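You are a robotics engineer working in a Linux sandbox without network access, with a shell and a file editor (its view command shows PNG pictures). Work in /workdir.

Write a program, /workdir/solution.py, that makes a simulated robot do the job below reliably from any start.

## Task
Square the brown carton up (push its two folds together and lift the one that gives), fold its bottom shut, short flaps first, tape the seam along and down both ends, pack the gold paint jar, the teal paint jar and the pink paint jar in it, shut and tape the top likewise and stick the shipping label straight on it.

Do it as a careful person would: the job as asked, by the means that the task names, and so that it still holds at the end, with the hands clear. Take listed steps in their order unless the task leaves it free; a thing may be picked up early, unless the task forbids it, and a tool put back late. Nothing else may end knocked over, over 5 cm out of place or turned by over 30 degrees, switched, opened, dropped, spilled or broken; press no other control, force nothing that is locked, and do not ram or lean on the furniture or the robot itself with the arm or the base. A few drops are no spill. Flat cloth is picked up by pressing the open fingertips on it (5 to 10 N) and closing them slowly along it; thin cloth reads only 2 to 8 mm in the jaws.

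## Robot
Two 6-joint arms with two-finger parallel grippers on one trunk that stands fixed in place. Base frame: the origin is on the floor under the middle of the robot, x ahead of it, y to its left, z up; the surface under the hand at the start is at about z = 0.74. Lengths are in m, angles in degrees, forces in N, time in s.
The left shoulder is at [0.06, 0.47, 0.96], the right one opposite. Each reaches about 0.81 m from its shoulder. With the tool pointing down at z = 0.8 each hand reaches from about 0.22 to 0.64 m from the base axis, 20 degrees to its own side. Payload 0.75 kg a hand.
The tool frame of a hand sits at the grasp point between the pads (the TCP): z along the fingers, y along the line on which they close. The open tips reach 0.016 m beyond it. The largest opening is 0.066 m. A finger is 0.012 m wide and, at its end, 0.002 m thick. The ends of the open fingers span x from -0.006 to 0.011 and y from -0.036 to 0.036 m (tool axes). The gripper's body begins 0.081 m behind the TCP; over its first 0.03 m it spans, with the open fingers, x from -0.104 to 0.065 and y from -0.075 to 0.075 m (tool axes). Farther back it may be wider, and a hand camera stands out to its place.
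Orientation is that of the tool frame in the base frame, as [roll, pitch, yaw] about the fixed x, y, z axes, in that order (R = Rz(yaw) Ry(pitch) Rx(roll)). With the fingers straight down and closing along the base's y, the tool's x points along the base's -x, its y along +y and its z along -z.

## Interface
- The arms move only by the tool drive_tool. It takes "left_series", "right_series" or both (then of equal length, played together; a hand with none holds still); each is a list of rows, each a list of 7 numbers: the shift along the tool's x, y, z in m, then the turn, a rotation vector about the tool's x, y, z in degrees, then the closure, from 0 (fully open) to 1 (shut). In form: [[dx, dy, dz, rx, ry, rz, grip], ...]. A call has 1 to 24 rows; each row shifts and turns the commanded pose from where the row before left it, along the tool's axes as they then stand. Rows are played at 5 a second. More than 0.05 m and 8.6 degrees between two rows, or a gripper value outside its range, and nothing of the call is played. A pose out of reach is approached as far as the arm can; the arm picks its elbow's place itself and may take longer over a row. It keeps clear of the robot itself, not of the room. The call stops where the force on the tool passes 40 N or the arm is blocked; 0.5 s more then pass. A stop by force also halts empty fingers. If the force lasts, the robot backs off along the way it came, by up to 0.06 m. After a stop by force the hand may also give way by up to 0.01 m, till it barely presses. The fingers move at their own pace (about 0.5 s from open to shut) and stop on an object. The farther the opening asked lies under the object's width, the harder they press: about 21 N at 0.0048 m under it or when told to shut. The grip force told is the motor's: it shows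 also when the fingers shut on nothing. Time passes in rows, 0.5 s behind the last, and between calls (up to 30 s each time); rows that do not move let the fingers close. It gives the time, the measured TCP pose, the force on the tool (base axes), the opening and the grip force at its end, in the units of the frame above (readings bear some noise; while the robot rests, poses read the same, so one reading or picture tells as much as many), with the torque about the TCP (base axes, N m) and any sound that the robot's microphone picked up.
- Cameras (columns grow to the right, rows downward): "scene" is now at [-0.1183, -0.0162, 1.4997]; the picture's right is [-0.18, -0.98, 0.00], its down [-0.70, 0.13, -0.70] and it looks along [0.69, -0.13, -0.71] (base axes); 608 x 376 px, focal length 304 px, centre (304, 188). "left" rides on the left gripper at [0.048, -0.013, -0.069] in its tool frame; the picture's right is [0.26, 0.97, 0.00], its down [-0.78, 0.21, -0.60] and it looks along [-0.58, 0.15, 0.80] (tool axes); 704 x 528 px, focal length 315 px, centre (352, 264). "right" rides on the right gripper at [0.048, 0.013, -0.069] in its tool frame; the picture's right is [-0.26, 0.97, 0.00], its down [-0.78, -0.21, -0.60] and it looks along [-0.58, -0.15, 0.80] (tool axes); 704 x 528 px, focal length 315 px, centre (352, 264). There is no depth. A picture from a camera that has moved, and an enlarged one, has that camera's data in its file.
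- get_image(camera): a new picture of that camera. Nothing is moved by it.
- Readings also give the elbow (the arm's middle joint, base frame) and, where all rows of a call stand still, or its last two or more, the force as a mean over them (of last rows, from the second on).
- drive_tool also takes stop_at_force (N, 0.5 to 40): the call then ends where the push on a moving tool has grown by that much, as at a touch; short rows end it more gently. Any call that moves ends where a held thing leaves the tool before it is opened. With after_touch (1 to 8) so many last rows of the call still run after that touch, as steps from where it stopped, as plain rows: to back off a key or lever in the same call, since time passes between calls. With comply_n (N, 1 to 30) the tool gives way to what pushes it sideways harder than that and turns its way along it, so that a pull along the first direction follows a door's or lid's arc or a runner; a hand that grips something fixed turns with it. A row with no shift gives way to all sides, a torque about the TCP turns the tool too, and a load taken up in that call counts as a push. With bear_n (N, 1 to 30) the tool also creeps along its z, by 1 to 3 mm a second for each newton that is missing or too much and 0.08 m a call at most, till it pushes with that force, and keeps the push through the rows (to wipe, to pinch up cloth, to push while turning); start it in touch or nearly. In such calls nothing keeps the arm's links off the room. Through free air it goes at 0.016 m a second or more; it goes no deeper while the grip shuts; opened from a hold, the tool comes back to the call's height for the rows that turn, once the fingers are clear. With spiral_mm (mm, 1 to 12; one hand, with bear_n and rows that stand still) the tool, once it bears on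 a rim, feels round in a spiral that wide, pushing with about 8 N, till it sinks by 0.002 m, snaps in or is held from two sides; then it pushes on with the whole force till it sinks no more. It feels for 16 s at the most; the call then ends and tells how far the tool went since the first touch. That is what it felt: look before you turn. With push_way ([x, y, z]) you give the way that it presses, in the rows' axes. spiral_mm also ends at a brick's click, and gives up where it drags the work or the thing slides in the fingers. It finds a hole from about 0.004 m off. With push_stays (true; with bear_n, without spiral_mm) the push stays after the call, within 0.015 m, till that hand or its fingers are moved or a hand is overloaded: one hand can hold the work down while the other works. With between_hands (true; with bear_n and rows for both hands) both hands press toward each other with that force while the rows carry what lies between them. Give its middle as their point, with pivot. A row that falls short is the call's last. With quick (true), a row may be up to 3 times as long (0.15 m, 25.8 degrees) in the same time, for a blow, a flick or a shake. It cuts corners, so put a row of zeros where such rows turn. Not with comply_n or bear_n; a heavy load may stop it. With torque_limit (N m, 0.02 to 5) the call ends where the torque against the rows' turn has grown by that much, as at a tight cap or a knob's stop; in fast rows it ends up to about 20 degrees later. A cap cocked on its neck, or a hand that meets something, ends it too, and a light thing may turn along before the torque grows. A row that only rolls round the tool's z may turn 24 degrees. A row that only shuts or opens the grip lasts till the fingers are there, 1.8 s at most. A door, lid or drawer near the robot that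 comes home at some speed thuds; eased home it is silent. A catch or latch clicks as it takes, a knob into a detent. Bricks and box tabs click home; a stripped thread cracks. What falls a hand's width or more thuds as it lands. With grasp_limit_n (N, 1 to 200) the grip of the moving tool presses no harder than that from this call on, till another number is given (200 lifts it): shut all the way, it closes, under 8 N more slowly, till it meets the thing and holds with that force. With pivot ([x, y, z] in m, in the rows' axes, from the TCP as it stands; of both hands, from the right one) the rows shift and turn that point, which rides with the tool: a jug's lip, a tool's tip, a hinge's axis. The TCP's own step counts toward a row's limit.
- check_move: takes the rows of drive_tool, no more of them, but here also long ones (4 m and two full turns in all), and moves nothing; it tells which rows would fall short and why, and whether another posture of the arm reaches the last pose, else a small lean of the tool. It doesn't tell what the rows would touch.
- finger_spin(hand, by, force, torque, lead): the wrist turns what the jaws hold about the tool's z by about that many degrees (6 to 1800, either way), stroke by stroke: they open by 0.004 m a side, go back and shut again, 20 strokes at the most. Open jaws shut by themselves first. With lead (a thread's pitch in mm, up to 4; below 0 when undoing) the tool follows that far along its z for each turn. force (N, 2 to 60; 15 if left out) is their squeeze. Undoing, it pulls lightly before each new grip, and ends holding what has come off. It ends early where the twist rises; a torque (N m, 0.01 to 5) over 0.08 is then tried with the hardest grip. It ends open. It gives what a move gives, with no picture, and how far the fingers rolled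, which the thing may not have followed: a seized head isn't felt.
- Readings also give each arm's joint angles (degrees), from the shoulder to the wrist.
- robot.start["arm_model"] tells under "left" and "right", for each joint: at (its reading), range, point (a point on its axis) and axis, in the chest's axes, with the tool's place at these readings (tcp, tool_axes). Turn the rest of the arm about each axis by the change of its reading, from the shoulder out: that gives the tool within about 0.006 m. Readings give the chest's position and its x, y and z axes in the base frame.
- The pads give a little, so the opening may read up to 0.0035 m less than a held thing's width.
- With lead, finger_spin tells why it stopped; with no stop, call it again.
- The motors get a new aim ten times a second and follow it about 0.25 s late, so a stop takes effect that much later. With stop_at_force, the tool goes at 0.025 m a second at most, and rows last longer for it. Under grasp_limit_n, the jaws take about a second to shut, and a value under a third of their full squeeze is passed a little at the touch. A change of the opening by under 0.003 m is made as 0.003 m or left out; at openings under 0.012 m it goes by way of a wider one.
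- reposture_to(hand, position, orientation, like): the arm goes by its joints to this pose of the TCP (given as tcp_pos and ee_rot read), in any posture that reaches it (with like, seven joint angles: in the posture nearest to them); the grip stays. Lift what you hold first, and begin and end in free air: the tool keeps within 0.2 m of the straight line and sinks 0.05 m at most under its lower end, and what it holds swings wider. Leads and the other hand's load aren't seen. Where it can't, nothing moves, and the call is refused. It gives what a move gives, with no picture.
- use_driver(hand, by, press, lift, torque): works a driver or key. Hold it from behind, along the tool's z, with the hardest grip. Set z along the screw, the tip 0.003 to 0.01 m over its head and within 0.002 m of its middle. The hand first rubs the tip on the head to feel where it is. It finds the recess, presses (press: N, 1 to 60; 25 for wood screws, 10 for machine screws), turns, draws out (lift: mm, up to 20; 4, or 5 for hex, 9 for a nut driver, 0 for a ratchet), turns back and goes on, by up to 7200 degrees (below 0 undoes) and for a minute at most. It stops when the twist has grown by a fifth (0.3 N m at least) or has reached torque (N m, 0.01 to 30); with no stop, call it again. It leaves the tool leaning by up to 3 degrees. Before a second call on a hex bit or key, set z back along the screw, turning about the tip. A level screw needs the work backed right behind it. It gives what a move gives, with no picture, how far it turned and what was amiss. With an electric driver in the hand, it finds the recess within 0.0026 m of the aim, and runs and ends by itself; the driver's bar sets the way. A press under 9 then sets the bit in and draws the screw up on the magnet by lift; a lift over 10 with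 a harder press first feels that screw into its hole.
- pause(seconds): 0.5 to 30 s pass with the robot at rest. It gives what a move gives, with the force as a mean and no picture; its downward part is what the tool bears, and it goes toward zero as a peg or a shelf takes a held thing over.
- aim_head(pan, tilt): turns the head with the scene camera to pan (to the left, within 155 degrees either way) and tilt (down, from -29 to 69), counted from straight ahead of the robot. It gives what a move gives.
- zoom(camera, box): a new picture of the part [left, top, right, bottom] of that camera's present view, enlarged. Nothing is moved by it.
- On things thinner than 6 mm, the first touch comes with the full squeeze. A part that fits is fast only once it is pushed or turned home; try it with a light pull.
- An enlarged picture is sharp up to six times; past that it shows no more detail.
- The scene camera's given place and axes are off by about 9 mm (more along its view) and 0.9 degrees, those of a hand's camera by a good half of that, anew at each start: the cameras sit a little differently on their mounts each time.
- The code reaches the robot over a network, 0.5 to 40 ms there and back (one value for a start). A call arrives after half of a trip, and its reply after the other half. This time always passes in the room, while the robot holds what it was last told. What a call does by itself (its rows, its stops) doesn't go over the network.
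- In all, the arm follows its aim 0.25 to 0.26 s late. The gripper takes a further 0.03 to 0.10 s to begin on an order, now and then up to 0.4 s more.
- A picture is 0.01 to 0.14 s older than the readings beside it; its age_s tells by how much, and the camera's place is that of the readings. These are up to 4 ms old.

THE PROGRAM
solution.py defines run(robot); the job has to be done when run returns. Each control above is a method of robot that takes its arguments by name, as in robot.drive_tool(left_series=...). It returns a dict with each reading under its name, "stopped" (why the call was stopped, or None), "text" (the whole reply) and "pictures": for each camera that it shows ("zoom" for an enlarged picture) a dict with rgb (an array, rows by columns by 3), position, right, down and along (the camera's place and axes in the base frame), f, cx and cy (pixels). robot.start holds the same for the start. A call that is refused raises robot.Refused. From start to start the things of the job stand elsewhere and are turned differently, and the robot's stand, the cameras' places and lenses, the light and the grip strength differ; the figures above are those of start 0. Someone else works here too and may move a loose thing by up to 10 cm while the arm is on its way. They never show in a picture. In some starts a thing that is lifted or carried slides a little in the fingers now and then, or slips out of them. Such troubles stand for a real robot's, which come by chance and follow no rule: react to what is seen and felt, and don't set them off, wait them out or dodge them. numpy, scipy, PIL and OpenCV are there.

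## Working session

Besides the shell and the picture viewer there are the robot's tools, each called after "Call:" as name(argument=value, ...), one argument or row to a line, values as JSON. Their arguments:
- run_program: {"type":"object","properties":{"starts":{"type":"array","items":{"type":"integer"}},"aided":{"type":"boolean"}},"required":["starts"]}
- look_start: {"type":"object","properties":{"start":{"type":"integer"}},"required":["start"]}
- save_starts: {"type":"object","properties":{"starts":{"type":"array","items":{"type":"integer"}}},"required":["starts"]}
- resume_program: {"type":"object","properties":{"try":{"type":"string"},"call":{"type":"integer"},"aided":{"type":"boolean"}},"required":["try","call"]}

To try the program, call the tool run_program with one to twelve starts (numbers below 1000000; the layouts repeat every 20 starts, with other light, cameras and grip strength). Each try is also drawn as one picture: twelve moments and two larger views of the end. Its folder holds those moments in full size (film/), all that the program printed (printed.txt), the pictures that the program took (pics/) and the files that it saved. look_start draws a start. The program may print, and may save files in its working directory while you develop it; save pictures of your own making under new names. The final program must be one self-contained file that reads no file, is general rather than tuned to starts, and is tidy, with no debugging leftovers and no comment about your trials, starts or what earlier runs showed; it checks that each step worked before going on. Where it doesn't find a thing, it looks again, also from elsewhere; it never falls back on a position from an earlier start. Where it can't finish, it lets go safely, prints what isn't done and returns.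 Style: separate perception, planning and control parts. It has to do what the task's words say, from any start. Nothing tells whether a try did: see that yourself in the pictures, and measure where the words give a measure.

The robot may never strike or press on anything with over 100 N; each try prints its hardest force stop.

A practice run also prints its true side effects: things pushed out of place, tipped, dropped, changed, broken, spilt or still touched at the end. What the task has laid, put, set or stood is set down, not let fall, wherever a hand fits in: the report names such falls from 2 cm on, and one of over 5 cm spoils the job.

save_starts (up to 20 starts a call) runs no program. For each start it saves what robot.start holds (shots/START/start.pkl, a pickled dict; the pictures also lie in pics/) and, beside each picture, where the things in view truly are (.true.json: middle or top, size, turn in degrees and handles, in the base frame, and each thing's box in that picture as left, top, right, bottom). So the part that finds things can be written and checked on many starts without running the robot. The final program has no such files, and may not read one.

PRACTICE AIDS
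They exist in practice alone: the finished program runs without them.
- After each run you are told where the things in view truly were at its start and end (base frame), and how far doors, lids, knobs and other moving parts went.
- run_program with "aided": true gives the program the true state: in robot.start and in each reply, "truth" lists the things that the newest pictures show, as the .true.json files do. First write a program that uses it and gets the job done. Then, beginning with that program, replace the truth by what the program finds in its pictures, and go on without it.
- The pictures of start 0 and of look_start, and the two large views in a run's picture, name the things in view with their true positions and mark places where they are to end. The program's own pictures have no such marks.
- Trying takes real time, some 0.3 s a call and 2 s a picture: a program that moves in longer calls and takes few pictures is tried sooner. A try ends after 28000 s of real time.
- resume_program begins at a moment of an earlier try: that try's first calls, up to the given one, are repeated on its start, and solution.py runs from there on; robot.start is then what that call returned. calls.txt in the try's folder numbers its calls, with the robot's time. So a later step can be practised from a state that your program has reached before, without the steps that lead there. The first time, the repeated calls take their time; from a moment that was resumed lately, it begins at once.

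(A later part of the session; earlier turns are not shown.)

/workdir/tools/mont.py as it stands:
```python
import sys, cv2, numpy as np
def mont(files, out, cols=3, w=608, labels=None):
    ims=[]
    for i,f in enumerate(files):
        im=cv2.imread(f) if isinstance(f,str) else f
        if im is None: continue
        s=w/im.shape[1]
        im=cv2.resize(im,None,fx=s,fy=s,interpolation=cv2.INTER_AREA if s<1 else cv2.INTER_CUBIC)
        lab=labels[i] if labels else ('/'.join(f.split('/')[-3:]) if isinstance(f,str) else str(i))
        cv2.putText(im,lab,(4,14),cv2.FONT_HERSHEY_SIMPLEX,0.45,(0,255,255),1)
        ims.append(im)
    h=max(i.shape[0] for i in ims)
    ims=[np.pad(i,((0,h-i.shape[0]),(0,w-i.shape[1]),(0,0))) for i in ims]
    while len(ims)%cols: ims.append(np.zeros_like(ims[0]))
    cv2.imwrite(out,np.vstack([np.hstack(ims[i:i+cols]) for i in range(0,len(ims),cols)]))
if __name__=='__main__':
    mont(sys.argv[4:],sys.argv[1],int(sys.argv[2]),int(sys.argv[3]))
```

```bash
cd /workdir; ls runs/121_start171/pics/*.png | wc -l; python3 tools/mont.py /tmp/m171.png 4 400 $(ls runs/121_start171/pics/*.png | tail -16); ls runs/121_start171/pics/*.png | tail -16 | xargs -n1 basename | tr '\n' ' '; cat src/z_dev.py
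```

```text
64
473_zoom.png 499_zoom.png 501_zoom.png 503_zoom.png 505_zoom.png 513_zoom.png 536_zoom.png 538_zoom.png 540_zoom.png 547_zoom.png 556_zoom.png 561_zoom.png 571_zoom.png 576_zoom.png 585_zoom.png 590_zoom.png 
# ---------------- development harness (not part of the final program) ----------------
import pickle, os, sys, time, traceback, dataclasses
np.set_printoptions(precision=4, suppress=True, linewidth=250)
_LOG = open('log.txt', 'w')
def log(*a): print(*a, file=_LOG, flush=True)
def mm(v): return '[' + ' '.join(str(int(round(x * 1000))) for x in np.ravel(v)) + ']'
def ii(v): return '[' + ' '.join(str(int(round(x))) for x in np.ravel(v)) + ']'
def true_carton(T, top=False):
    """pose in the program's convention, skew, flap angles"""
    T = {n[13:]: t for n, t in T.items() if n.startswith('brown carton') and 'inside' not in n}
    if len(T) < 4: return None
    th = [t['now'] if n != 'back wall' else 180 - t['now'] for n, t in T.items() if n.endswith('wall')]; th = th[0] if th else 90
    s = .15 * vec(-cos(th), sin(th), 0); n = vec(sin(th), cos(th), 0); h = .00175
    mid = {'front': -s / 2 - (0, h, 0), 'back': s / 2 + (0, h, 0), 'left': vec(.11, 0, 0) + h * n, 'right': vec(-.11, 0, 0) - h * n}; a = []; b = []
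    for name, t in T.items():
        w = name.split()
        if not w: a.append(mid['front']); b.append(t['centre'])
        elif w[-1] == 'wall': a.append(mid[w[0]]); b.append(t['centre'])
        elif w[-1] == 'flap': a.append(mid[w[0]] + vec(0, 0, (.048 if w[0] in ('front', 'back') else .044) * (1 if w[1] == 'top' else -1))); b.append(t['pivot'])
    a, b = np.array(a), np.array(b); R = Rotation.align_vectors(b - b.mean(0), a - a.mean(0))[0].as_matrix()
    K = Pose(b.mean(0) - R @ a.mean(0), R @ np.diag((-1, -1, 1) if top else (-1, 1, -1)))
    return K, (th - 90 if top else 90 - th), {''.join(w[0] for w in n.split()): t['now'] for n, t in T.items() if n.endswith('flap')}
def heading_roll(K):
    heading = atan(K.R[1, 0], K.R[0, 0]) + 90; z = rz(-heading) @ K.R[:, 2]
    return wrap(heading), wrap(atan(z[0], z[2]) + 90) - 90, np.degrees(np.arcsin(K.R[2, 0]))
class Spy:
    def __init__(s, robot):
        s._r = robot; s.start = robot.start; s.Refused = robot.Refused; s.n = 0; s.T = {}; s.fresh = {}; s.job = None; s.hist = {}; s.cT = {}; s.upd(robot.start); s.last = ''
    def upd(s, r):
        if r.get('truth'): s.fresh = {t['name']: t for t in r['truth']}; s.T.update(s.fresh); s.hist[s.n] = s.fresh
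        if true_carton(s.fresh): s.cT = s.fresh
    def top(s): return not s.job.carton.is_tube
    def carton(s):
        t = true_carton(s.fresh, s.top())
        if not t: return ''
        K, skew, fl = t
        return f"C{mm(K.p)} hrt{ii(heading_roll(K))} sk{skew:.0f} " + ' '.join(f'{k}={v:.0f}' for k, v in sorted(fl.items()) if abs(v) > 2.5)
    def where(s):
        f = sys._getframe(2); out = []
        while f:
            if isinstance(f.f_locals.get('self'), Job) and f.f_code.co_name not in ('attempt', 'succeeds', '<lambda>', '<genexpr>'): out.append(f'{f.f_code.co_name}:{f.f_lineno}')
            f = f.f_back
        return out[0] if out else ''
    def __getattr__(s, name):
        def f(**kw):
            try: r = getattr(s._r, name)(**kw)
            except s.Refused as e: s.n += 1; log(f'#{s.n} !! REFUSED', name, e); raise
            s.n += 1; s.upd(r); line = f"#{s.n} {s.where()}"
            if name == 'drive_tool':
                for h in HANDS:
                    if h + '_series' in kw:
                        p = np.array(r[h + '_tcp_pos']); w = s.job.arms.want(h); R = Rotation.from_euler('xyz', r[h + '_ee_rot'], degrees=True).as_matrix(); rot = turn_of(R @ w.R.T)
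                        line += f" |{h[0]} p{mm(p)} e{mm(p - w.p)}" + (f" r{ii(rot)}" if norm(rot) > 2.5 else '') + f" F{ii(r[h + '_ft_force'])} w{r[h + '_width'] * 1000:.1f}"
                c = s.carton()
                log(line, '|| ' + c if c != s.last else '', s.extra()); s.last = c
            elif name in ('zoom', 'get_image'): log(line, name, kw.get('camera'))
            extra = [l for l in r['text'].split('\n') if 'heard' in l or 'out of reach' in l or 'would meet' in l]
            if r.get('stopped') or extra: log(f'#{s.n} !!', r.get('stopped') or '', ' '.join(extra)[:260])
            return r
        return f
    def roller(s):
        g = s.fresh.get('red tape gun')
        if not g or g['centre'][2] < .8 or not g.get('handles'): return None
        Gm = s.job.arms.pose('right') @ SWUNG_GRIP.inverse(); I = Gm.inverse(); a, b = I @ g['centre'], I @ g['handles'][0]; e = a - b
        R = ry(atan(-e[2], e[0])) @ rz(atan(e[1], norm(e[::2])) - 10); return Gm @ Pose((a + b) / 2 - R @ (-.188, .042, 0), R)
    def extra(s):
        G = s.roller() if s.job.arms.opening('right') > .015 and s.where().startswith(('roll', 'tape_')) else None
        if G:
            G = s.job.carton.rim.inverse() @ G if not (t := true_carton(s.fresh, s.top())) else (t[0] @ Pose((0, 0, .048))).inverse() @ G; n = G.R[:, 0]
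            return f"roller{mm(G.p)} lean{atan(n[0], -n[2]):.0f} side{atan(n[1], norm(n[::2])):.0f}"
        if 'label' in s.where() and (t := s.fresh.get('shipping label')):
            K = true_carton(s.cT, True); rel = K and norm((K[0].inverse() @ t['centre'])[:2]) < .15
            return f"label{mm(K[0].inverse() @ t['centre']) + 'rel' if rel else mm(t['centre'])} yaw{wrap(t['yaw'] + 90 - (K[0].yaw if rel else 0), 180):.0f} tilt{t['tilt']} z{mm(t['foot_top_z'])}"
        if 'jar' in s.where() and (t := true_carton(s.fresh, s.top())) and s.top():
            return ' '.join(f"{c}{mm(t[0].inverse() @ j['centre'])}t{j['tilt']}" for c in JARS if (j := s.fresh.get(c + ' paint jar')) and norm((t[0].inverse() @ j['centre'])[:2]) < .12)
        return ''
def encode(o):
    if isinstance(o, Pose): return ('@Pose', o.p, o.R)
    if isinstance(o, Carton): return ('@Carton', dataclasses.astuple(o))
    if isinstance(o, (View, Arm, Arms, Eyes)): return ('@' + type(o).__name__, encode({k: v for k, v in vars(o).items() if k not in ('robot', 'reading', 'hsv')}))
    if isinstance(o, dict): return {k: encode(v) for k, v in o.items()}
    if isinstance(o, list): return [encode(v) for v in o]
    return o
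def decode(o):
    if isinstance(o, tuple) and o and isinstance(o[0], str) and o[0][0] == '@':
        if o[0] == '@Pose': return Pose(*o[1:])
        if o[0] == '@Carton': return Carton(*o[1])
        x = object.__new__(globals()[o[0][1:]]); vars(x).update(decode(o[1])); vars(x).pop('hsv', 0); return x
    if isinstance(o, dict): return {k: decode(v) for k, v in o.items()}
    if isinstance(o, list): return [decode(v) for v in o]
    return o
def spied(name, after):
    old = getattr(Job, name)
    def new(job, *a, **k):
        r = old(job, *a, **k); after(job, job.arms.robot, r, *a); return r
    setattr(Job, name, new)
def _carton(job, spy, r, *a):
    t = true_carton(spy.cT, spy.top()); c = job.carton
    log('>> saw carton', mm((c.x, c.y)), f'h{c.heading:.1f} roll{c.roll:.0f} sk{c.skew:.1f} fl{c.flaps[1]}', *(('ERR', mm(c.p - t[0].p), f'h{wrap(c.heading - heading_roll(t[0])[0]):.1f} sk{c.skew - t[1]:.1f}') if t else ()))
def _jar(job, spy, r, colour):
    t = spy.fresh.get(colour + ' paint jar'); log('>> saw', colour, mm(r[:2]), *(('ERR', mm((r - t['centre'])[:2]), 'tilt', t['tilt']) if t else ()))
def _gun(job, spy, r):
    t = spy.fresh.get('red tape gun'); G = t and Pose(t['centre'], rz(t['yaw'])) @ Pose((.1415, -.0505, 0))
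    log('>> saw gun', mm(r.p[:2]), f'{r.yaw:.0f}', *(('ERR at grip', mm(G.inverse() @ (r @ TAKING_GRIP.p) - TAKING_GRIP.p), f'{r.yaw - G.yaw:.1f}') if t else ()))
def _label(job, spy, r):
    t = spy.fresh.get('shipping label'); log('>> saw label', mm(r.p[:2]), f'{r.yaw:.0f}', *(('ERR', mm(r.p - t['centre']), f"{wrap(r.yaw - t['yaw'] - 90, 180):.1f}") if t else ()))
def _grip(job, spy, r):
    r = job.grip
    G = job.arms.pose('right') @ r.inverse(); t = spy.roller(); I = job.carton.rim.inverse()
    log('>> saw grip', mm(r.p), f'pitch{atan(r.R[0, 2], -r.R[2, 2]):.0f} roller', mm(I @ G.p), *(('ERR', mm(I @ G.p - I @ t.p)) if t else ()), f"grip{job.arms.reading['right_gripper_force']}")
    _GRIPS.append(dict(view=encode(job.eyes.zoomed), tool=encode(job.arms.pose('right')), true=encode(t), carton=encode(job.carton))); pickle.dump(_GRIPS, open('grips.pkl', 'wb'))
_GRIPS = []; _close_up = Eyes.close_up
def _cu(eyes, *a): Eyes.zoomed = _close_up(eyes, *a); return Eyes.zoomed
Eyes.close_up = _cu
for _n, _f in (('see_grip', _grip), ('see_carton', _carton), ('see_jar', _jar), ('see_gun', _gun), ('see_label', _label)): spied(_n, _f)
def _logged(name):
    old = globals()[name]
    def new(*a, **k):
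        r = old(*a, **k); log('>>', name, f'{mm(r.p)} {r.yaw:.0f} {ii(turn_of(r.R))}' if isinstance(r, Pose) else r); return r
    globals()[name] = new
for _n in ('find_hanging_label', 'find_label', 'is_taped', 'lies_in', 'find_leaflet', 'table_grey', 'find_table_edge'): _logged(_n)
_filled = filled
def filled(view, name, shape):
    r = _filled(view, name, shape)
    if sys._getframe(1).f_code.co_name in ('hover_over_gun', 'stick_label'): log('>> filled', name, f'{r:.2f}')
    return r
_SEEN = []; _SPY = []; _find_carton = find_carton
def find_carton(view, guess, *a):
    r = _find_carton(view, guess, *a)
    if _SPY: _SEEN.append(dict(view=encode(view), guess=encode(guess), others=encode(list(a)), found=encode(r), T=_SPY[0].cT, n=_SPY[0].n))
    return r
def _plan(name):
    old = globals()[name]
    def new(*a, **k):
        t = time.time(); r = old(*a, **k)
        f = lambda x: f'C{mm((x.x, x.y))}h{x.heading:.0f}' if isinstance(x, Carton) else np.round(x, 3).tolist() if isinstance(x, (float, np.ndarray)) else x
        log('>>', name, *map(f, r if isinstance(r, tuple) else [r]), f'strain {_STRAIN[0]:.2f} ({time.time() - t:.0f}s)'); return r
    globals()[name] = new
_STRAIN = [0]; _easiest = easiest
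def easiest(strain, *a):
    x = _easiest(strain, *a); _STRAIN[0] = strain(x); return x
for _n in [n for n in globals() if n.startswith('plan_')]: _plan(_n)
def run(robot):
    if RESUME: Eyes.__init__ = lambda *a: None
    spy = Spy(robot); job = spy.job = Job(spy); first = 0; t0 = time.time(); _SPY[:] = [spy]
    if RESUME:
        d = pickle.load(open(RESUME, 'rb')); vars(job).update(decode(d['job'])); spy.n = d['n']; first = d['index']; spy.T = {**d['T'], **spy.T}; spy.cT = spy.cT or d['T']
        job.arms.robot = job.eyes.robot = spy; job.arms.reading = robot.start
    steps = job.steps(); vars(job).setdefault('jar_home', None); vars(job).setdefault('gun_drift', np.zeros(3)); vars(job).setdefault('overbends', list(OVERBENT_SKEWS)); [vars(a).setdefault('parked', True) for a in job.arms.arms.values()]; vars(job.eyes).setdefault('hand_greys', dict(left=128., right=128.))
    global print
    print = lambda *a, **k: __builtins__['print'](*a, **k) if k else (log('>> SAYS', *a), sys.stdout.write(' '.join(map(str, a)) + '\n'))
    try:
        for index in range(first, min(len(steps), STOP + 1) + 1):
            pickle.dump(dict(job=encode(vars(job)), n=spy.n, index=index, T=spy.T), open(f'st_{index}.pkl', 'wb'))
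            if index == min(len(steps), STOP + 1): log(f'=== {index} END (after call {spy.n}, t={job.arms.reading["time_s"]}, real {time.time() - t0:.0f})'); break
            log(f'=== {index} {steps[index][0]} (after call {spy.n}, t={job.arms.reading["time_s"]}, real {time.time() - t0:.0f})')
            if not job.attempt(*steps[index]): log('=== GAVE UP'); break
    except Exception: log('=== CRASH', traceback.format_exc()); sys.stdout.write(traceback.format_exc()[-600:])
    pickle.dump(spy.hist, open('truth.pkl', 'wb')); pickle.dump(_SEEN, open('seen.pkl', 'wb'))
    if BLIND_END: robot.aim_head(pan=0, tilt=-29); robot.get_image(camera='scene')
```

View /tmp/m171.png

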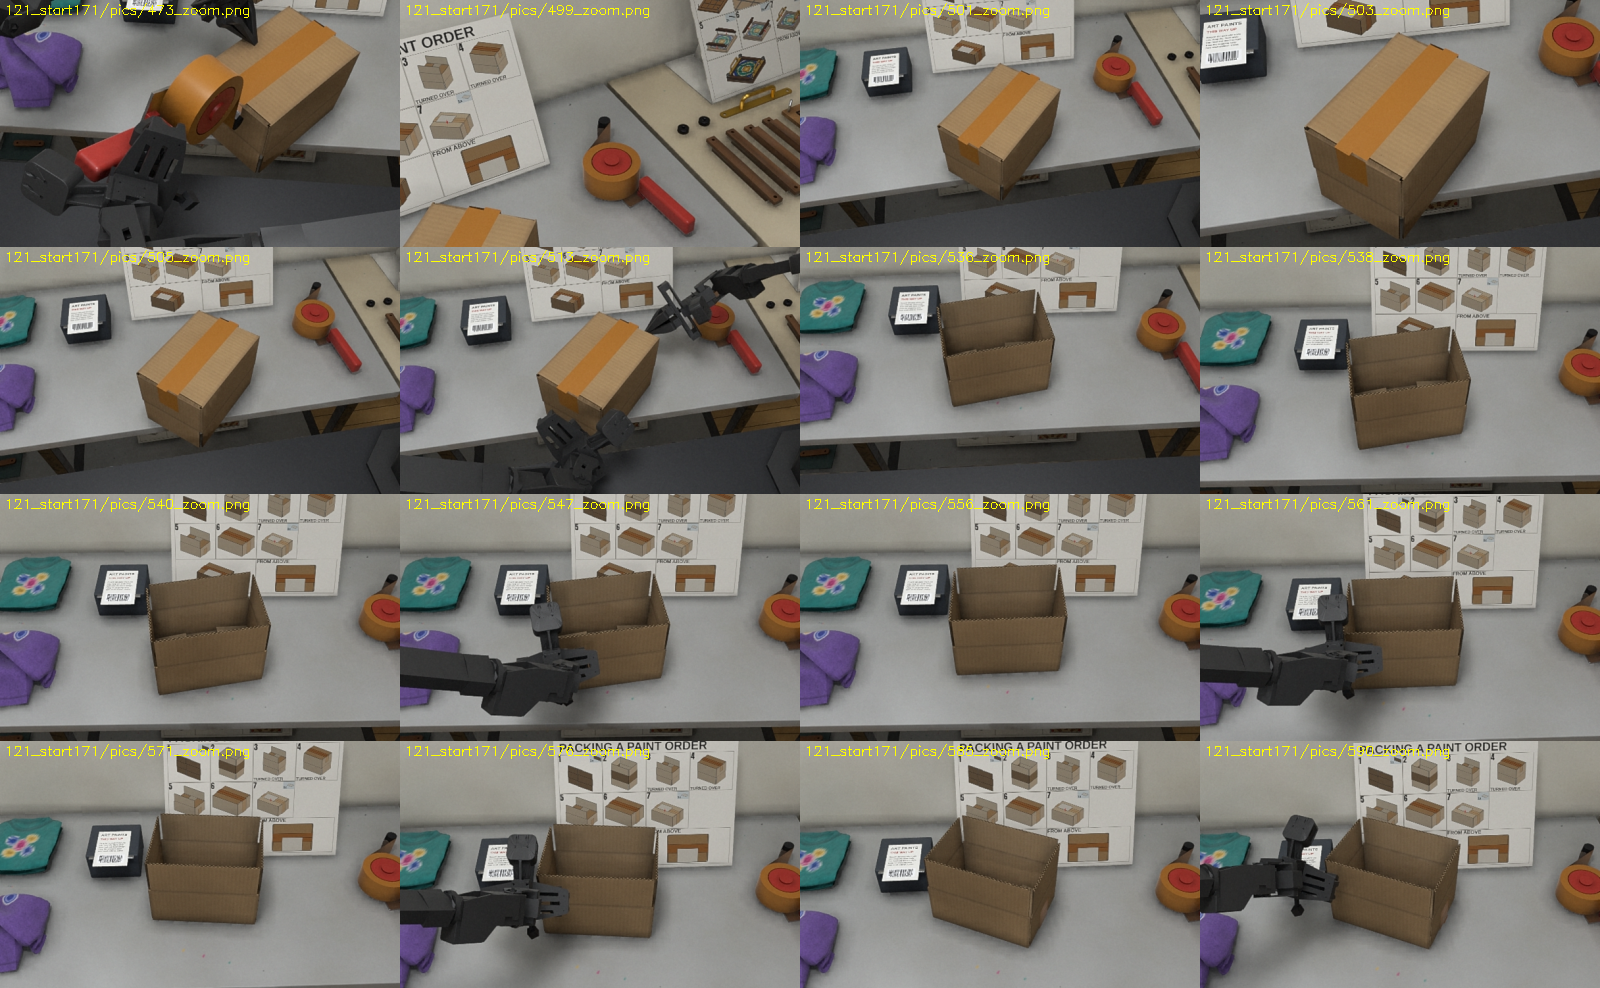

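```bash
cd /workdir; cat src/d_plan.py
```

```text
# =====================================================================================================
# Planning
# =====================================================================================================

DOWN = axes(-UP, y=(0, 1, 0))
FINGERTIP = vec(0.002, 0, 0.016)


def aimed(azimuth, tilt):
    """Fingers down, and tilted to point toward the azimuth."""
    return rz(azimuth) @ ry(-tilt) @ DOWN


def tip_at(point, R):
    """The tool's pose that puts the middle of the fingertips at the point."""
    return Pose(np.asarray(point) - R @ FINGERTIP, R)


def bearing(hand, point):
    return atan(*(point - shoulder(hand))[1::-1])


def stretch(hand, pose):
    return norm(pose @ (0, 0, -HAND) - shoulder(hand))


def eased(hand, pose, limit, pivot=FINGERTIP):
    """The pose, leant about a point of the tool toward the shoulder as far as the arm's reach needs it."""
    point = pose @ pivot
    axis = unit(np.cross(pose @ (0, 0, -HAND) - point, shoulder(hand) - point))
    leant = (Pose(point, turn(degrees * axis) @ pose.R) @ Pose(-pivot) for degrees in range(46))
    return next((each for each in leant if stretch(hand, each) < limit), pose)


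# ----- where the hands go at the carton ---------------------------------------------------------------

# A hand's tilt at a fold, and whether its long camera stalk points away from the robot (1) or toward it (-1).
OPENING_STANCES = {"left": (36, -1), "right": (33, 1)}
LEANING_SKEW, HELD_SKEW, HANGING_SKEW, SQUARE_SKEW = 37.0, 15.0, 28.0, 6.0
OVERBENT_SKEWS = (-65.0, -73.0, -80.0)


def at_fold(floor, hand, y, z, stance):
    """The shut fingers beside the lying carton, their thin edge along its fold."""
    tilt, facing = stance
    return floor @ tip_at((0, y, z), axes((0, -SIDE[hand] * sin(tilt), -cos(tilt)), x=(-facing, 0, 0)))


def fold_y(hand):
    return LENGTH / 2 if hand == "left" else -LENGTH / 2 - WIDTH


def beside_fold(floor, hand, gap, z, stances=OPENING_STANCES):
    return at_fold(floor, hand, fold_y(hand) + SIDE[hand] * gap, z, stances[hand])


def on_arc(floor, angle, push=0.0, inward=0.0, z=0.007):
    """The right hand in the fold that rises."""
    radius = WIDTH - inward
    return at_fold(floor, "right", -LENGTH / 2 - 0.002 - radius * cos(angle) + push, z + radius * sin(angle),
                   OPENING_STANCES["right"])


def raising(floor, angle, along, z=0.0):
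    """The left hand in its fold, which it lifts along the wall's slope."""
    point = LENGTH / 2 + 0.0015 - along * cos(angle) + 0.002 * sin(angle), z + along * sin(angle)
    return at_fold(floor, "left", *point, (np.interp(along, (0, 0.015, 0.035, 0.06), (36, 42, 50, 58)), -1))


def pinch(carton, hand, out, back=0.0, tilt=None, slant=0.0, aside=0.0, deep=0.02):
    """The grip on the edge of a short flap that is bent out. The hand tilts outward and slants along the edge."""
    s, tilt = SIDE[hand], out if tilt is None else tilt
    edge = carton.hinge("short", hand) @ Pose((0, 0, 0), rx(-out)) @ Pose((s * aside, 0, FLAP), rx(out - tilt))
    z = vec(-s * sin(slant), 0, -cos(slant))
    return edge @ Pose((deep - back) * z, axes(z, y=(0, s, 0)))


def by_short_flap(carton, hand, out, back=0.0, tilt=None):
    """The grip by which the standing carton is carried."""
    return pinch(carton, hand, out, back, tilt, slant=0 if hand == "left" else -18)


def shoving(lying, by, up=0.0):
    """The open jaws against the edge of the lying carton's upper flap."""
    edge = lying.pose @ (0, WIDTH / 2 * cos(lying.skew) - 0.018, DEPTH / 2 + FLAP + 0.012 - by)
    return tip_at(edge + up * UP, aimed(lying.heading, 8))


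def shoved(lying, by):
    return lying.but(x=lying.x + by * cos(lying.heading), y=lying.y + by * sin(lying.heading))


def standing_up(lying, standing):
    """The left hand's ways to the lying carton's near flap and round with it. Its grip takes out some skew."""
    def grip(carton, out, back=0.0):
        return pinch(carton, "left", out, back, slant=44, aside=0.027, deep=0.028)

    cartons = turning(lying.but(skew=min(lying.skew, HELD_SKEW)), standing)
    outward = 0.008 * lying.hinge("short", "left").R[:, 1] * lying.is_tube
    return ([Pose(grip(lying, 0, back).p + outward + up * UP, grip(cartons[0], 0).R) for back, up in ((0.075, 0.01), (0.06, 0), (0, 0))],
            [grip(carton, 1.5 * k).shifted(0, 0, up) for k, (carton, up) in
             enumerate(zip(cartons, (0.01, 0.025, 0.03, 0.03, 0.03, 0.03, 0.022)))])


def turning(first, last, count=6):
    return [first.toward(last, k / count) for k in range(count + 1)]


PUSHING_GAP = 0.056


def astride(carton, hand, y, z, lean=0.0):
    """The open jaws astride a short wall and its flap; the hand's cameras stay above the long flaps."""
    return carton.hinge("short", hand) @ tip_at((-0.018, y, z), rx(-lean) @ axes((-sin(12), 0, -cos(12)), x=(1, 0, 0)))


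def push_short(carton, hand, angle, up=0.0, lean=27.0):
    """The outer finger's pad on a short flap that is folded in by the angle. The pad keeps the walls from giving way."""
    pad = rx(angle) @ (0, CARD / 2, 0.053)
    return astride(carton, hand, pad[1] - PUSHING_GAP / 2 * cos(lean), pad[2] + PUSHING_GAP / 2 * sin(lean) + up, lean)


HOLD_AT, HOLDING_GAP = -0.045, 0.048


def on_seam(carton, across, z):
    """The left hand over the seam, its jaws across it."""
    rim = carton.rim
    R = eased("left", tip_at(rim @ (HOLD_AT, 0, -0.013), aimed(rim.yaw - 22, 30)), 0.575).R
    return tip_at(rim @ (HOLD_AT, across, z), R)


def push_long(carton, hand, angle, up=0.0):
    """The outer finger's pad on a long flap that is folded in by the angle; the inner finger stays above both flaps."""
    hinge = carton.hinge("long", hand)
    if hand == "left":
        R, along, gap = turn(-30 * hinge.R[:, 0]) @ on_seam(carton, 0, 0).R, HOLD_AT + 0.01, FULL_OPENING
    else:
        R, along, gap = hinge.R @ rz(28) @ axes((0, -sin(41), -cos(41)), x=(1, 0, 0)), -HOLD_AT - 0.04, HOLDING_GAP
    pad = hinge @ (rx(angle) @ (along, CARD / 2, np.interp(angle, (0, 50), (0.057, 0.052))) + up * UP)
    return tip_at(pad - np.sign(R[:, 1] @ hinge.R[:, 1]) * R[:, 1] * gap / 2, R)


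def beside_seam(carton, along, across, z):
    """The left hand on its flap, leaning out of the tape gun's way."""
    return carton.rim @ tip_at((along, across, z), rx(-45) @ aimed(0, 10))


HUG_SQUEEZE, HUG_LIFTS = 0.01, (0.028, 0.028, 0.028, 0.027, 0.024, 0.018, 0.01)


def hug(carton, hand, slope, gap, lift=0.0):
    """The shut fingers on a short wall, for the quarter turn from upside down to lying; half way they slope so far down.

    They bear near the edge that ends on top, so that the carton's own weight turns it the right way.
    """
    out, down = vec(-SIDE[hand], 0, 0), unit((0, -1, 1))
    R = axes(down * sin(slope) - out * cos(slope), x=down + out)
    point = out * (LENGTH / 2 + CARD + gap) + (0, 0.036, 0)
    return (carton.pose @ Pose(point - R @ (-0.006, 0, 0.016), R)).shifted(0, 0, lift)


# ----- the jars ---------------------------------------------------------------------------------------

JAR_GRIP = 0.061
# Where each jar is let down and where it ends, along and across the seam, and the hand's azimuth and tilt.
BERTHS = (((0, 0.036), (-0.002, 0.053), 0, 15), ((0, -0.036), (-0.002, -0.053), 180, 15), ((0.024, 0), (0.006, 0), 180, 8))


def jar_grip(foot, azimuth, tilt, up=0.0):
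    return Pose(foot + (JAR_GRIP + up) * UP, aimed(azimuth, tilt))


def tilt_for(hand, *feet):
    """The least tilt with which the hand reaches jars at these places."""
    return min(range(0, 46, 5), key=lambda tilt: max(
        0.575, *(stretch(hand, jar_grip(foot, bearing(hand, foot), tilt, up)) for foot in feet for up in (0, 0.09))))


def in_berth(carton, berth, spot, up):
    floor = carton.pose @ (*spot, 0)
    return jar_grip(vec(*floor[:2], TABLE + CARD), carton.heading + berth[2], berth[3], up)


# ----- the tape gun -----------------------------------------------------------------------------------

def gun_pickup(gun, askew=16):
    """The ways down to the handle, up with the gun on its nose, and round till its roll faces the work.

    The hand keeps askew to the arm by that much, so that the wrist is never straight.
    """
    grip = gun @ TAKING_GRIP.p
    yaw = max(gun.yaw, bearing("right", grip) + askew)

    def at(pitch, swing=0.0, up=0.0, lag=0.0):
        nose = rz(yaw + swing) @ ry(pitch) @ (vec(0.012, 0.0315, -GUN_AXIS_HEIGHT) - TAKING_GRIP.p)
        return Pose((*grip[:2], TABLE - nose[2] + up), rz(yaw + swing) @ ry(lag) @ TAKING_GRIP.R)

    return ([at(0, up=0.065), at(0)], [at(pitch, pitch / 2) for pitch in (10, 20, 30, 34)],
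            [at(pitch, swing, up, pitch - 26) for pitch, swing, up in
             ((50, 35, 0.05), (65, 70, 0.1), (65, 100, 0.14), (65, 130, 0.14))])


def roller_at(carton, along, z, lean, across=0.0):
    """The gun's frame with the roller over the seam; the handle leans toward the robot."""
    return carton.rim @ Pose((along, across + 0.004, z), ry(-lean) @ np.column_stack([(0, 0, -1), (1, 0, 0), (0, -1, 0)]))


def taping(carton, grip, *point):
    """The right hand that holds the gun so; at full stretch the robot would take its own friction for a collision."""
    return eased("right", roller_at(carton, *point) @ grip, 0.57, grip.inverse().p)


def unseen_drop(carton, gun):
    """How much lower the roller is before the near wall than it looks from the head; it sinks as it strays back and aside."""
    along, across, _ = carton.rim.inverse() @ gun.p
    return -0.3 * (along + 0.145) - 0.65 * (across + 0.007)


TAPE_ROUTE = ((0.17, 0.03, -10), (0.15, -0.025, -25), (0.11, -0.025, -25), (0.1, 0.035, 8), (0.1, 0.01, 8),
              (-0.095, 0.01, 8), (-0.145, 0.025, 50), (-0.145, -0.015, 68), (-0.12, -0.045, 66), (-0.16, 0.06, 15))


# ----- the label --------------------------------------------------------------------------------------

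def label_grip(label, tilt, along=0.0, up=0.0, azimuth=0.0):
    """The jaws above and below the label's near end, the hand's long camera stalk to the left."""
    R = rz(azimuth) @ ry(tilt) @ axes((1, 0, 0), y=-UP)
    return label @ tip_at((LABEL_PINCH + along, 0, up), R)


def label_place(carton):
    """On the left half of the top, lying along the seam."""
    return carton.rim @ Pose((0, 0.031, 0.002))


def label_shown(carton):
    """Held so far aside, the hanging label shows against the carton's top when seen from the head."""
    return label_place(carton).shifted(-0.045, 0, 0)


def label_pinch(place, along=0.017, up=0.07):
    return place @ Pose((LABEL_PINCH + along, 0, up))


def laying(place, correction, azimuth, along=0.017, up=0.07):
    """The hand that holds the label over its place; it tilts more as it comes down."""
    return label_grip(label_pinch(place, along, up) @ correction, 20 - 80 * up, -LABEL_PINCH, 0, azimuth)


def on_label(label, along, across, z):
    return label @ tip_at((along, across, z), rz(135) @ aimed(0, 25))


# ----- room to move -----------------------------------------------------------------------------------

# Balls (x, y, z, radius) that fill a hand, in its tool frame, and the tape gun, in its own.
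HAND_BALLS = np.array([(0, 0.057, -0.092, 0.02), (0, -0.057, -0.092, 0.02), (0, 0.025, -0.098, 0.028),
                       (0, -0.025, -0.098, 0.028), (-0.082, 0, -0.108, 0.03), (-0.045, 0, -0.11, 0.026),
                       (-0.03, 0.04, -0.1, 0.022), (-0.03, -0.04, -0.1, 0.022),
                       (0.052, 0.013, -0.072, 0.014), (0.052, -0.013, -0.072, 0.014), (0, 0, -0.14, 0.035),
                       (0, 0, -0.2, 0.045), (0.002, 0, -0.045, 0.022), (0.002, 0, -0.015, 0.012), (0.002, 0, 0.01, 0.004)])
GUN_BALLS = np.array([(-0.108 + 0.028 * cos(a), 0.06 + 0.028 * sin(a), 0, 0.031) for a in range(0, 360, 60)]
                     + [(x, 0.033, 0, 0.019) for x in (-0.18, -0.23, -0.275)] + [(0, 0, z, 0.015) for z in (-0.015, 0.015)])


def balls_at(pose, balls):
    return np.column_stack([pose @ balls[:, :3], balls[:, 3]])


def arm_balls(hand, pose, joints):
    """The hand and the forearm."""
    wrist = pose @ (0, 0, -HAND)
    elbow = shoulder(hand) + rz(-SIDE[hand] * joints[0]) @ ry(joints[1] + ELBOW_OFFSET) @ UP * UPPER_ARM
    forearm = [(*(wrist + share * (elbow - wrist)), 0.035) for share in (0.25, 0.5)]
    return np.vstack([balls_at(pose, HAND_BALLS), forearm])


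def carton_balls(carton):
    corners = carton.shape[:, [0, 1, 4, 5]]
    points = np.concatenate([corners, (corners + corners[:, [2, 3, 0, 1]]) / 2]).reshape(-1, 3)
    return np.column_stack([points, np.zeros(len(points))])


def shortfall(have, comfortable):
    return np.maximum(0.0, 1 - have / comfortable) ** 2


class Room:
    """What stands about on the table, as columns, and how hard it makes a move."""

    CELL, CORNER, CELLS = 0.008, vec(0.0, -0.9, TABLE), (110, 230, 40)

    def __init__(self, shape, table_edge):
        self.table_edge = table_edge
        heights = np.zeros(self.CELLS[:2], np.float32)
        for part in sorted(shape, key=lambda part: part[:, 2].max()):
            corners = np.int32((part[:, 1::-1] - self.CORNER[1::-1]) / self.CELL * 16)
            cv2.fillConvexPoly(heights, cv2.convexHull(corners), part[:, 2].max() - TABLE, cv2.LINE_8, 4)
        solid = np.arange(self.CELLS[2]) * self.CELL < heights[..., None]
        self.distance = (ndimage.distance_transform_edt(~solid) - ndimage.distance_transform_edt(solid)) * self.CELL

    def gap(self, balls, plate_factor=1.0):
        """The least gap to anything; that to the robot's own base plate counts with a factor."""
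        things = ndimage.map_coordinates(self.distance, ((balls[:, :3] - self.CORNER) / self.CELL).T, order=1, mode="nearest")
        beyond = balls[:, [0, 2]] - (PLATE_FRONT, PLATE_TOP)
        plate = np.linalg.norm(np.maximum(beyond, 0), axis=1) + np.minimum(beyond.max(1), 0)
        return np.minimum(things - balls[:, 3], plate_factor * (plate - balls[:, 3])).min()

    def carton_strain(self, *cartons):
        """About 1 where the carton touches something or comes near to falling off the table."""
        return max(shortfall(self.gap(carton_balls(carton), 0.5), 0.018) + shortfall(carton.x - self.table_edge - 0.065, 0.025)
                   for carton in cartons)

    def strain(self, hand, poses, grip=None, comfortable=0.025):
        """About 1 where the arm, going through the poses, touches something or is at the end of its reach or a joint."""
        options = postures(hand, poses)
        balls = [arm_balls(hand, pose, joints) for pose, joints in zip(poses, options[0])]
        balls += [balls_at(pose @ grip.inverse(), GUN_BALLS) for pose in poses if grip is not None]
        return (shortfall(self.gap(np.vstack(balls), 2), comfortable)
                + shortfall(0.602 - max(stretch(hand, pose) for pose in poses), 0.025)
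                + shortfall(max(map(joint_spare, options)), 12) + shortfall(least_bend(options[0]), 15))

    def both(self, way):
        return sum(self.strain(hand, way(hand)) for hand in HANDS)


def easiest(strain, usual, steps):
    """The numbers near the usual ones with the least strain."""
    def score(x):
        return -strain(x) - 0.004 * np.sum(((x - usual) / steps) ** 2)

    best, top = climb(score, usual, steps, 2)
    if top > -0.15:
        return best
    scattered = usual + steps * np.random.default_rng(0).uniform(-3.5, 3.5, (60 * len(usual), len(usual)))
    fits = [(best, top)] + [climb(score, start, steps, 2) for start in sorted(scattered, key=score)[-2:]]
    return max(fits, key=lambda result: result[1])[0]


# ----- the ways to and from the work ------------------------------------------------------------------

CLEAR_HEIGHT = 1.03
PARKED = vec(-45, -20, 85)


def raised(hand, joints):
    """The joints that hold the hand as these do, but above everything on the table."""
    pose = tool_at(hand, joints)
    balls = balls_at(pose, HAND_BALLS)
    pose = pose.shifted(0, 0, max(0.0, CLEAR_HEIGHT - (balls[:, 2] - balls[:, 3]).min()))
    wrist = pose @ (0, 0, -HAND) - shoulder(hand)
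    excess = norm(wrist[:2]) - np.sqrt(0.575 ** 2 - wrist[2] ** 2)
    pose = pose.shifted(-unit(wrist * (1, 1, 0)) * max(0.0, excess))
    return np.clip(joints_near(hand, pose, joints), JOINT_RANGE[:, 0] + 3, JOINT_RANGE[:, 1] - 3)


def lookout(hand):
    """From here the hand's camera overlooks its half of the table."""
    return Pose((0.28, 0.25 * SIDE[hand], 1.12), DOWN)


def way_out(hand, joints):
    """Up, and out to the side, where the arm hides nothing."""
    up = raised(hand, joints)
    return [up, np.r_[PARKED, up[3:]]]


def rows_between(hand, first, last, pace):
    """How many rows it takes to turn the joints evenly from the first to the last."""
    poses = [tool_at(hand, first + k / 8 * (last - first)) for k in range(9)]
    steps = [before.inverse() @ after for before, after in zip(poses, poses[1:])]
    return int(max(np.abs(last - first).max() / 9, *(8 * max(norm(s.p) / 0.042, norm(turn_of(s.R)) / 7.5) for s in steps)) / pace) + 1


def posture_for(hand, path):
    """Joints for the first pose from which the path can be played, with the forearm twisted little if that will do."""
    return max(postures(hand, between(path)), key=lambda joints: min(joint_spare(joints), 20) - abs(joints[0, 3]) / 30)[0]


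def way_in(hand, path):
    """From the side to the first pose of a path."""
    joints = posture_for(hand, path)
    return way_out(hand, joints)[::-1] + [joints]


# ----- the places at which the work is done -----------------------------------------------------------

def plan_parking(room, bare, foot):
    """The nearest spot out of the work's way for a jar; bare tells how much of a spot's ground is bare table."""
    spots = [vec(x, y, TABLE) for x in np.arange(room.table_edge + 0.06, 0.5, 0.02) for y in np.arange(0.3, 0.8, 0.02)]
    free = [spot for spot in spots if room.gap(np.array([(*spot[:2], TABLE + 0.03, 0)])) > 0.075 and bare(spot) > 0.9]
    return min(free, key=lambda spot: norm(spot - foot) + abs(spot[0] - 0.36), default=None)


def reaching_strain(room, lying):
    way = standing_up(lying, lying)[0]
    return room.carton_strain(lying) + room.strain("left", way + [way[1].toward(way[2], 0.6)])


def plan_shove(room, lying):
    """How far the lying carton is pushed away from the robot for the hand to get at it, and the strain with that."""
    strains = {by: reaching_strain(room, shoved(lying, by)) + 0.1 * (by > 0) + by for by in (0, 0.02, 0.035, 0.05)}
    return min(strains.items(), key=lambda item: item[1])


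def opening_strain(room, flat, along):
    floor = flat.floor @ Pose((along, 0, 0))
    ways = {"left": [beside_fold(floor, "left", 0.018, 0), raising(floor, 80, 0.035), raising(floor, 115, 0.06)],
            "right": [beside_fold(floor, "right", 0.018, 0), on_arc(floor, 60), on_arc(floor, 115)]}
    return (room.carton_strain(flat, flat.skewed(-26.0)) + room.both(ways.get) + shortfall(0.045 - abs(along), 0.035)
            + plan_shove(room, flat.skewed(LEANING_SKEW))[1])


def plan_opening(room, flat):
    """Where the flat carton is opened, which is where it lies if that will do, and how far along the folds."""
    along = easiest(lambda x: opening_strain(room, flat, x[0]), vec(0), vec(0.01))[0]
    here = opening_strain(room, flat, along)
    if here < 0.25:
        return flat, along
    usual = vec(np.clip(flat.x, 0.38, 0.43), max(flat.y, -0.19), -5, 0)
    best = easiest(lambda x: opening_strain(room, flat.at(x), x[3]), usual, vec(0.02, 0.04, 8, 0.015))
    return (flat, along) if here < opening_strain(room, flat.at(best), best[3]) + 0.1 else (flat.at(best), best[3])


def sliding_strain(room, flat, goal, stances, along):
    floors = [carton.floor @ Pose((along, 0, 0)) for carton in (flat, goal)]
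    return shortfall(0.075 - abs(along), 0.04) + room.both(
        lambda hand: [beside_fold(floor, hand, 0.016, 0, stances) for floor in floors])


def plan_sliding(room, flat, goal):
    """The two hands' stances, and their place along the folds."""
    def plan(x, facing):
        return {"left": (x[0], facing), "right": (x[1], 1)}, x[2]

    plans = [plan(easiest(lambda x: sliding_strain(room, flat, goal, *plan(x, facing)), vec(22, 22, 0), vec(5, 5, 0.02)), facing)
             for facing in (1, -1)]
    return min(plans, key=lambda each: round(sliding_strain(room, flat, goal, *each), 1))


def carrying_strain(room, carton):
    return room.both(lambda hand: [by_short_flap(carton, hand, 10, 0.045)])


def standing_strain(room, lying, standing):
    return (room.carton_strain(*turning(lying, standing, 3)[1:]) + room.strain("left", standing_up(lying, standing)[1])
            + carrying_strain(room, standing) + (0 if lying.is_tube else packing_strain(room, standing)))


def plan_standing(room, lying):
    """Where the lying carton is stood up."""
    standing = lying.but(roll=STANDING, skew=HANGING_SKEW if lying.is_tube else 0.0)
    usual = vec(0.36, -0.02, 25) if lying.is_tube else vec(0.37, 0.03, 10)
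    return standing.at(easiest(lambda x: standing_strain(room, lying, standing.at(x)), usual, vec(0.015, 0.03, 6)))


def plan_overbending(room, carton, skew):
    """Where the carton is bent to that skew."""
    bent = carton.but(skew=skew)
    return bent.at(easiest(lambda x: room.carton_strain(bent.at(x)) + carrying_strain(room, bent.at(x)),
                           vec(0.37, -0.05, 25 + skew / 2), vec(0.015, 0.03, 6)))


def taping_strain(room, carton):
    shut = carton.but(flaps=FLAPS_SHUT)
    left = [push_long(carton, "left", -18, 0.045), push_long(carton, "left", 66), on_seam(shut, 0, -0.013),
            beside_seam(shut, 0, 0.05, 0)]
    right = [push_long(carton, "right", -18, 0.045), push_long(carton, "right", 58)]
    return (room.carton_strain(carton) + room.strain("left", left) + room.strain("right", right)
            + room.strain("right", [roller_at(shut, *point) @ SWUNG_GRIP for point in TAPE_ROUTE], SWUNG_GRIP)
            + carrying_strain(room, carton)
            + room.both(lambda hand: [push_short(carton, hand, -25, 0.04), push_short(carton, hand, 115)])
            + room.both(lambda hand: [astride(carton, hand, -0.015, z) for z in (0.055, -0.025)]))


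def hug_strain(room, first, last, slopes):
    way = turning(first, last, 4)
    return room.carton_strain(*way) + sum(
        room.strain(hand, [hug(step, hand, slope, gap, lift) for step, gap, lift in
                           zip(way, (0.035, 0, 0, 0, 0.035), (0, *HUG_LIFTS[1::2], 0))])
        for hand, slope in zip(HANDS, slopes))


def lying_after(taped):
    """The carton with its taped end up, told from its open end."""
    return taped.but(roll=UPSIDE_DOWN, flaps=FLAPS_OPEN, other_flaps=FLAPS_SHUT)


def plan_taping(room, carton):
    """Where the standing carton is shut and taped."""
    def strain(x):
        tipping = room.both(lambda hand: [hug(lying_after(carton.at(x)), hand, 42, 0.035)])
        return taping_strain(room, carton.at(x)) + (tipping if carton.is_tube else 0)

    return carton.at(easiest(strain, vec(0.385, -0.11, 52), vec(0.015, 0.03, 5)))


def packing_strain(room, carton):
    return sum(room.strain("left", [in_berth(carton, berth, berth[0], 0.19), in_berth(carton, berth, berth[1], 0)])
               for berth in BERTHS)


def plan_jar_azimuth(room, carton, berth, foot):
    """The hand's azimuth at the jar, from which it gets to the berth within its joints' range."""
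    def strain(azimuth):
        way = [jar_grip(foot, azimuth, berth[3], up) for up in (0, 0.19)] + [in_berth(carton, berth, berth[0], 0.19)]
        return room.strain("left", between(way, 0.1, 30)) + 0.05 * (wrap(azimuth - carton.heading - berth[2]) / 180) ** 2

    return min(range(-180, 180, 15), key=strain)


def plan_hug(room, carton):
    """Where the upside-down carton is laid on its side, and the two hands' slopes for it."""
    lying = carton.but(roll=LYING)

    def strain(x):
        return hug_strain(room, carton, lying.at(x), x[3:]) + reaching_strain(room, lying.at(x))

    best = max((easiest(strain, vec(0.4, -0.03, 10, slope, 42), vec(0.015, 0.04, 8, 3, 3)) for slope in (32, 48)),
               key=lambda x: -strain(x))
    return lying.at(best), dict(zip(HANDS, best[3:]))


def label_route(label, carton, tilt, azimuth):
    taking = ((0.03, 0.06), (0.03, 0.012), (-0.045, 0), (0.02, 0), (-0.06, 0.03), (-0.11, 0.05), (-0.11, 0.11))
    return ([label_grip(label, tilt, *point, azimuth) for point in taking]
            + [laying(label_shown(carton), Pose((0, 0, 0)), azimuth), label_grip(label_place(carton), 20, 0, 0, azimuth)])


def plan_label(room, label, carton):
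    """The hand's tilt and azimuth for taking the label."""
    return easiest(lambda x: room.strain("left", label_route(label, carton, *x)[:-1], comfortable=0.02), vec(15, 0), vec(3, 4))
```

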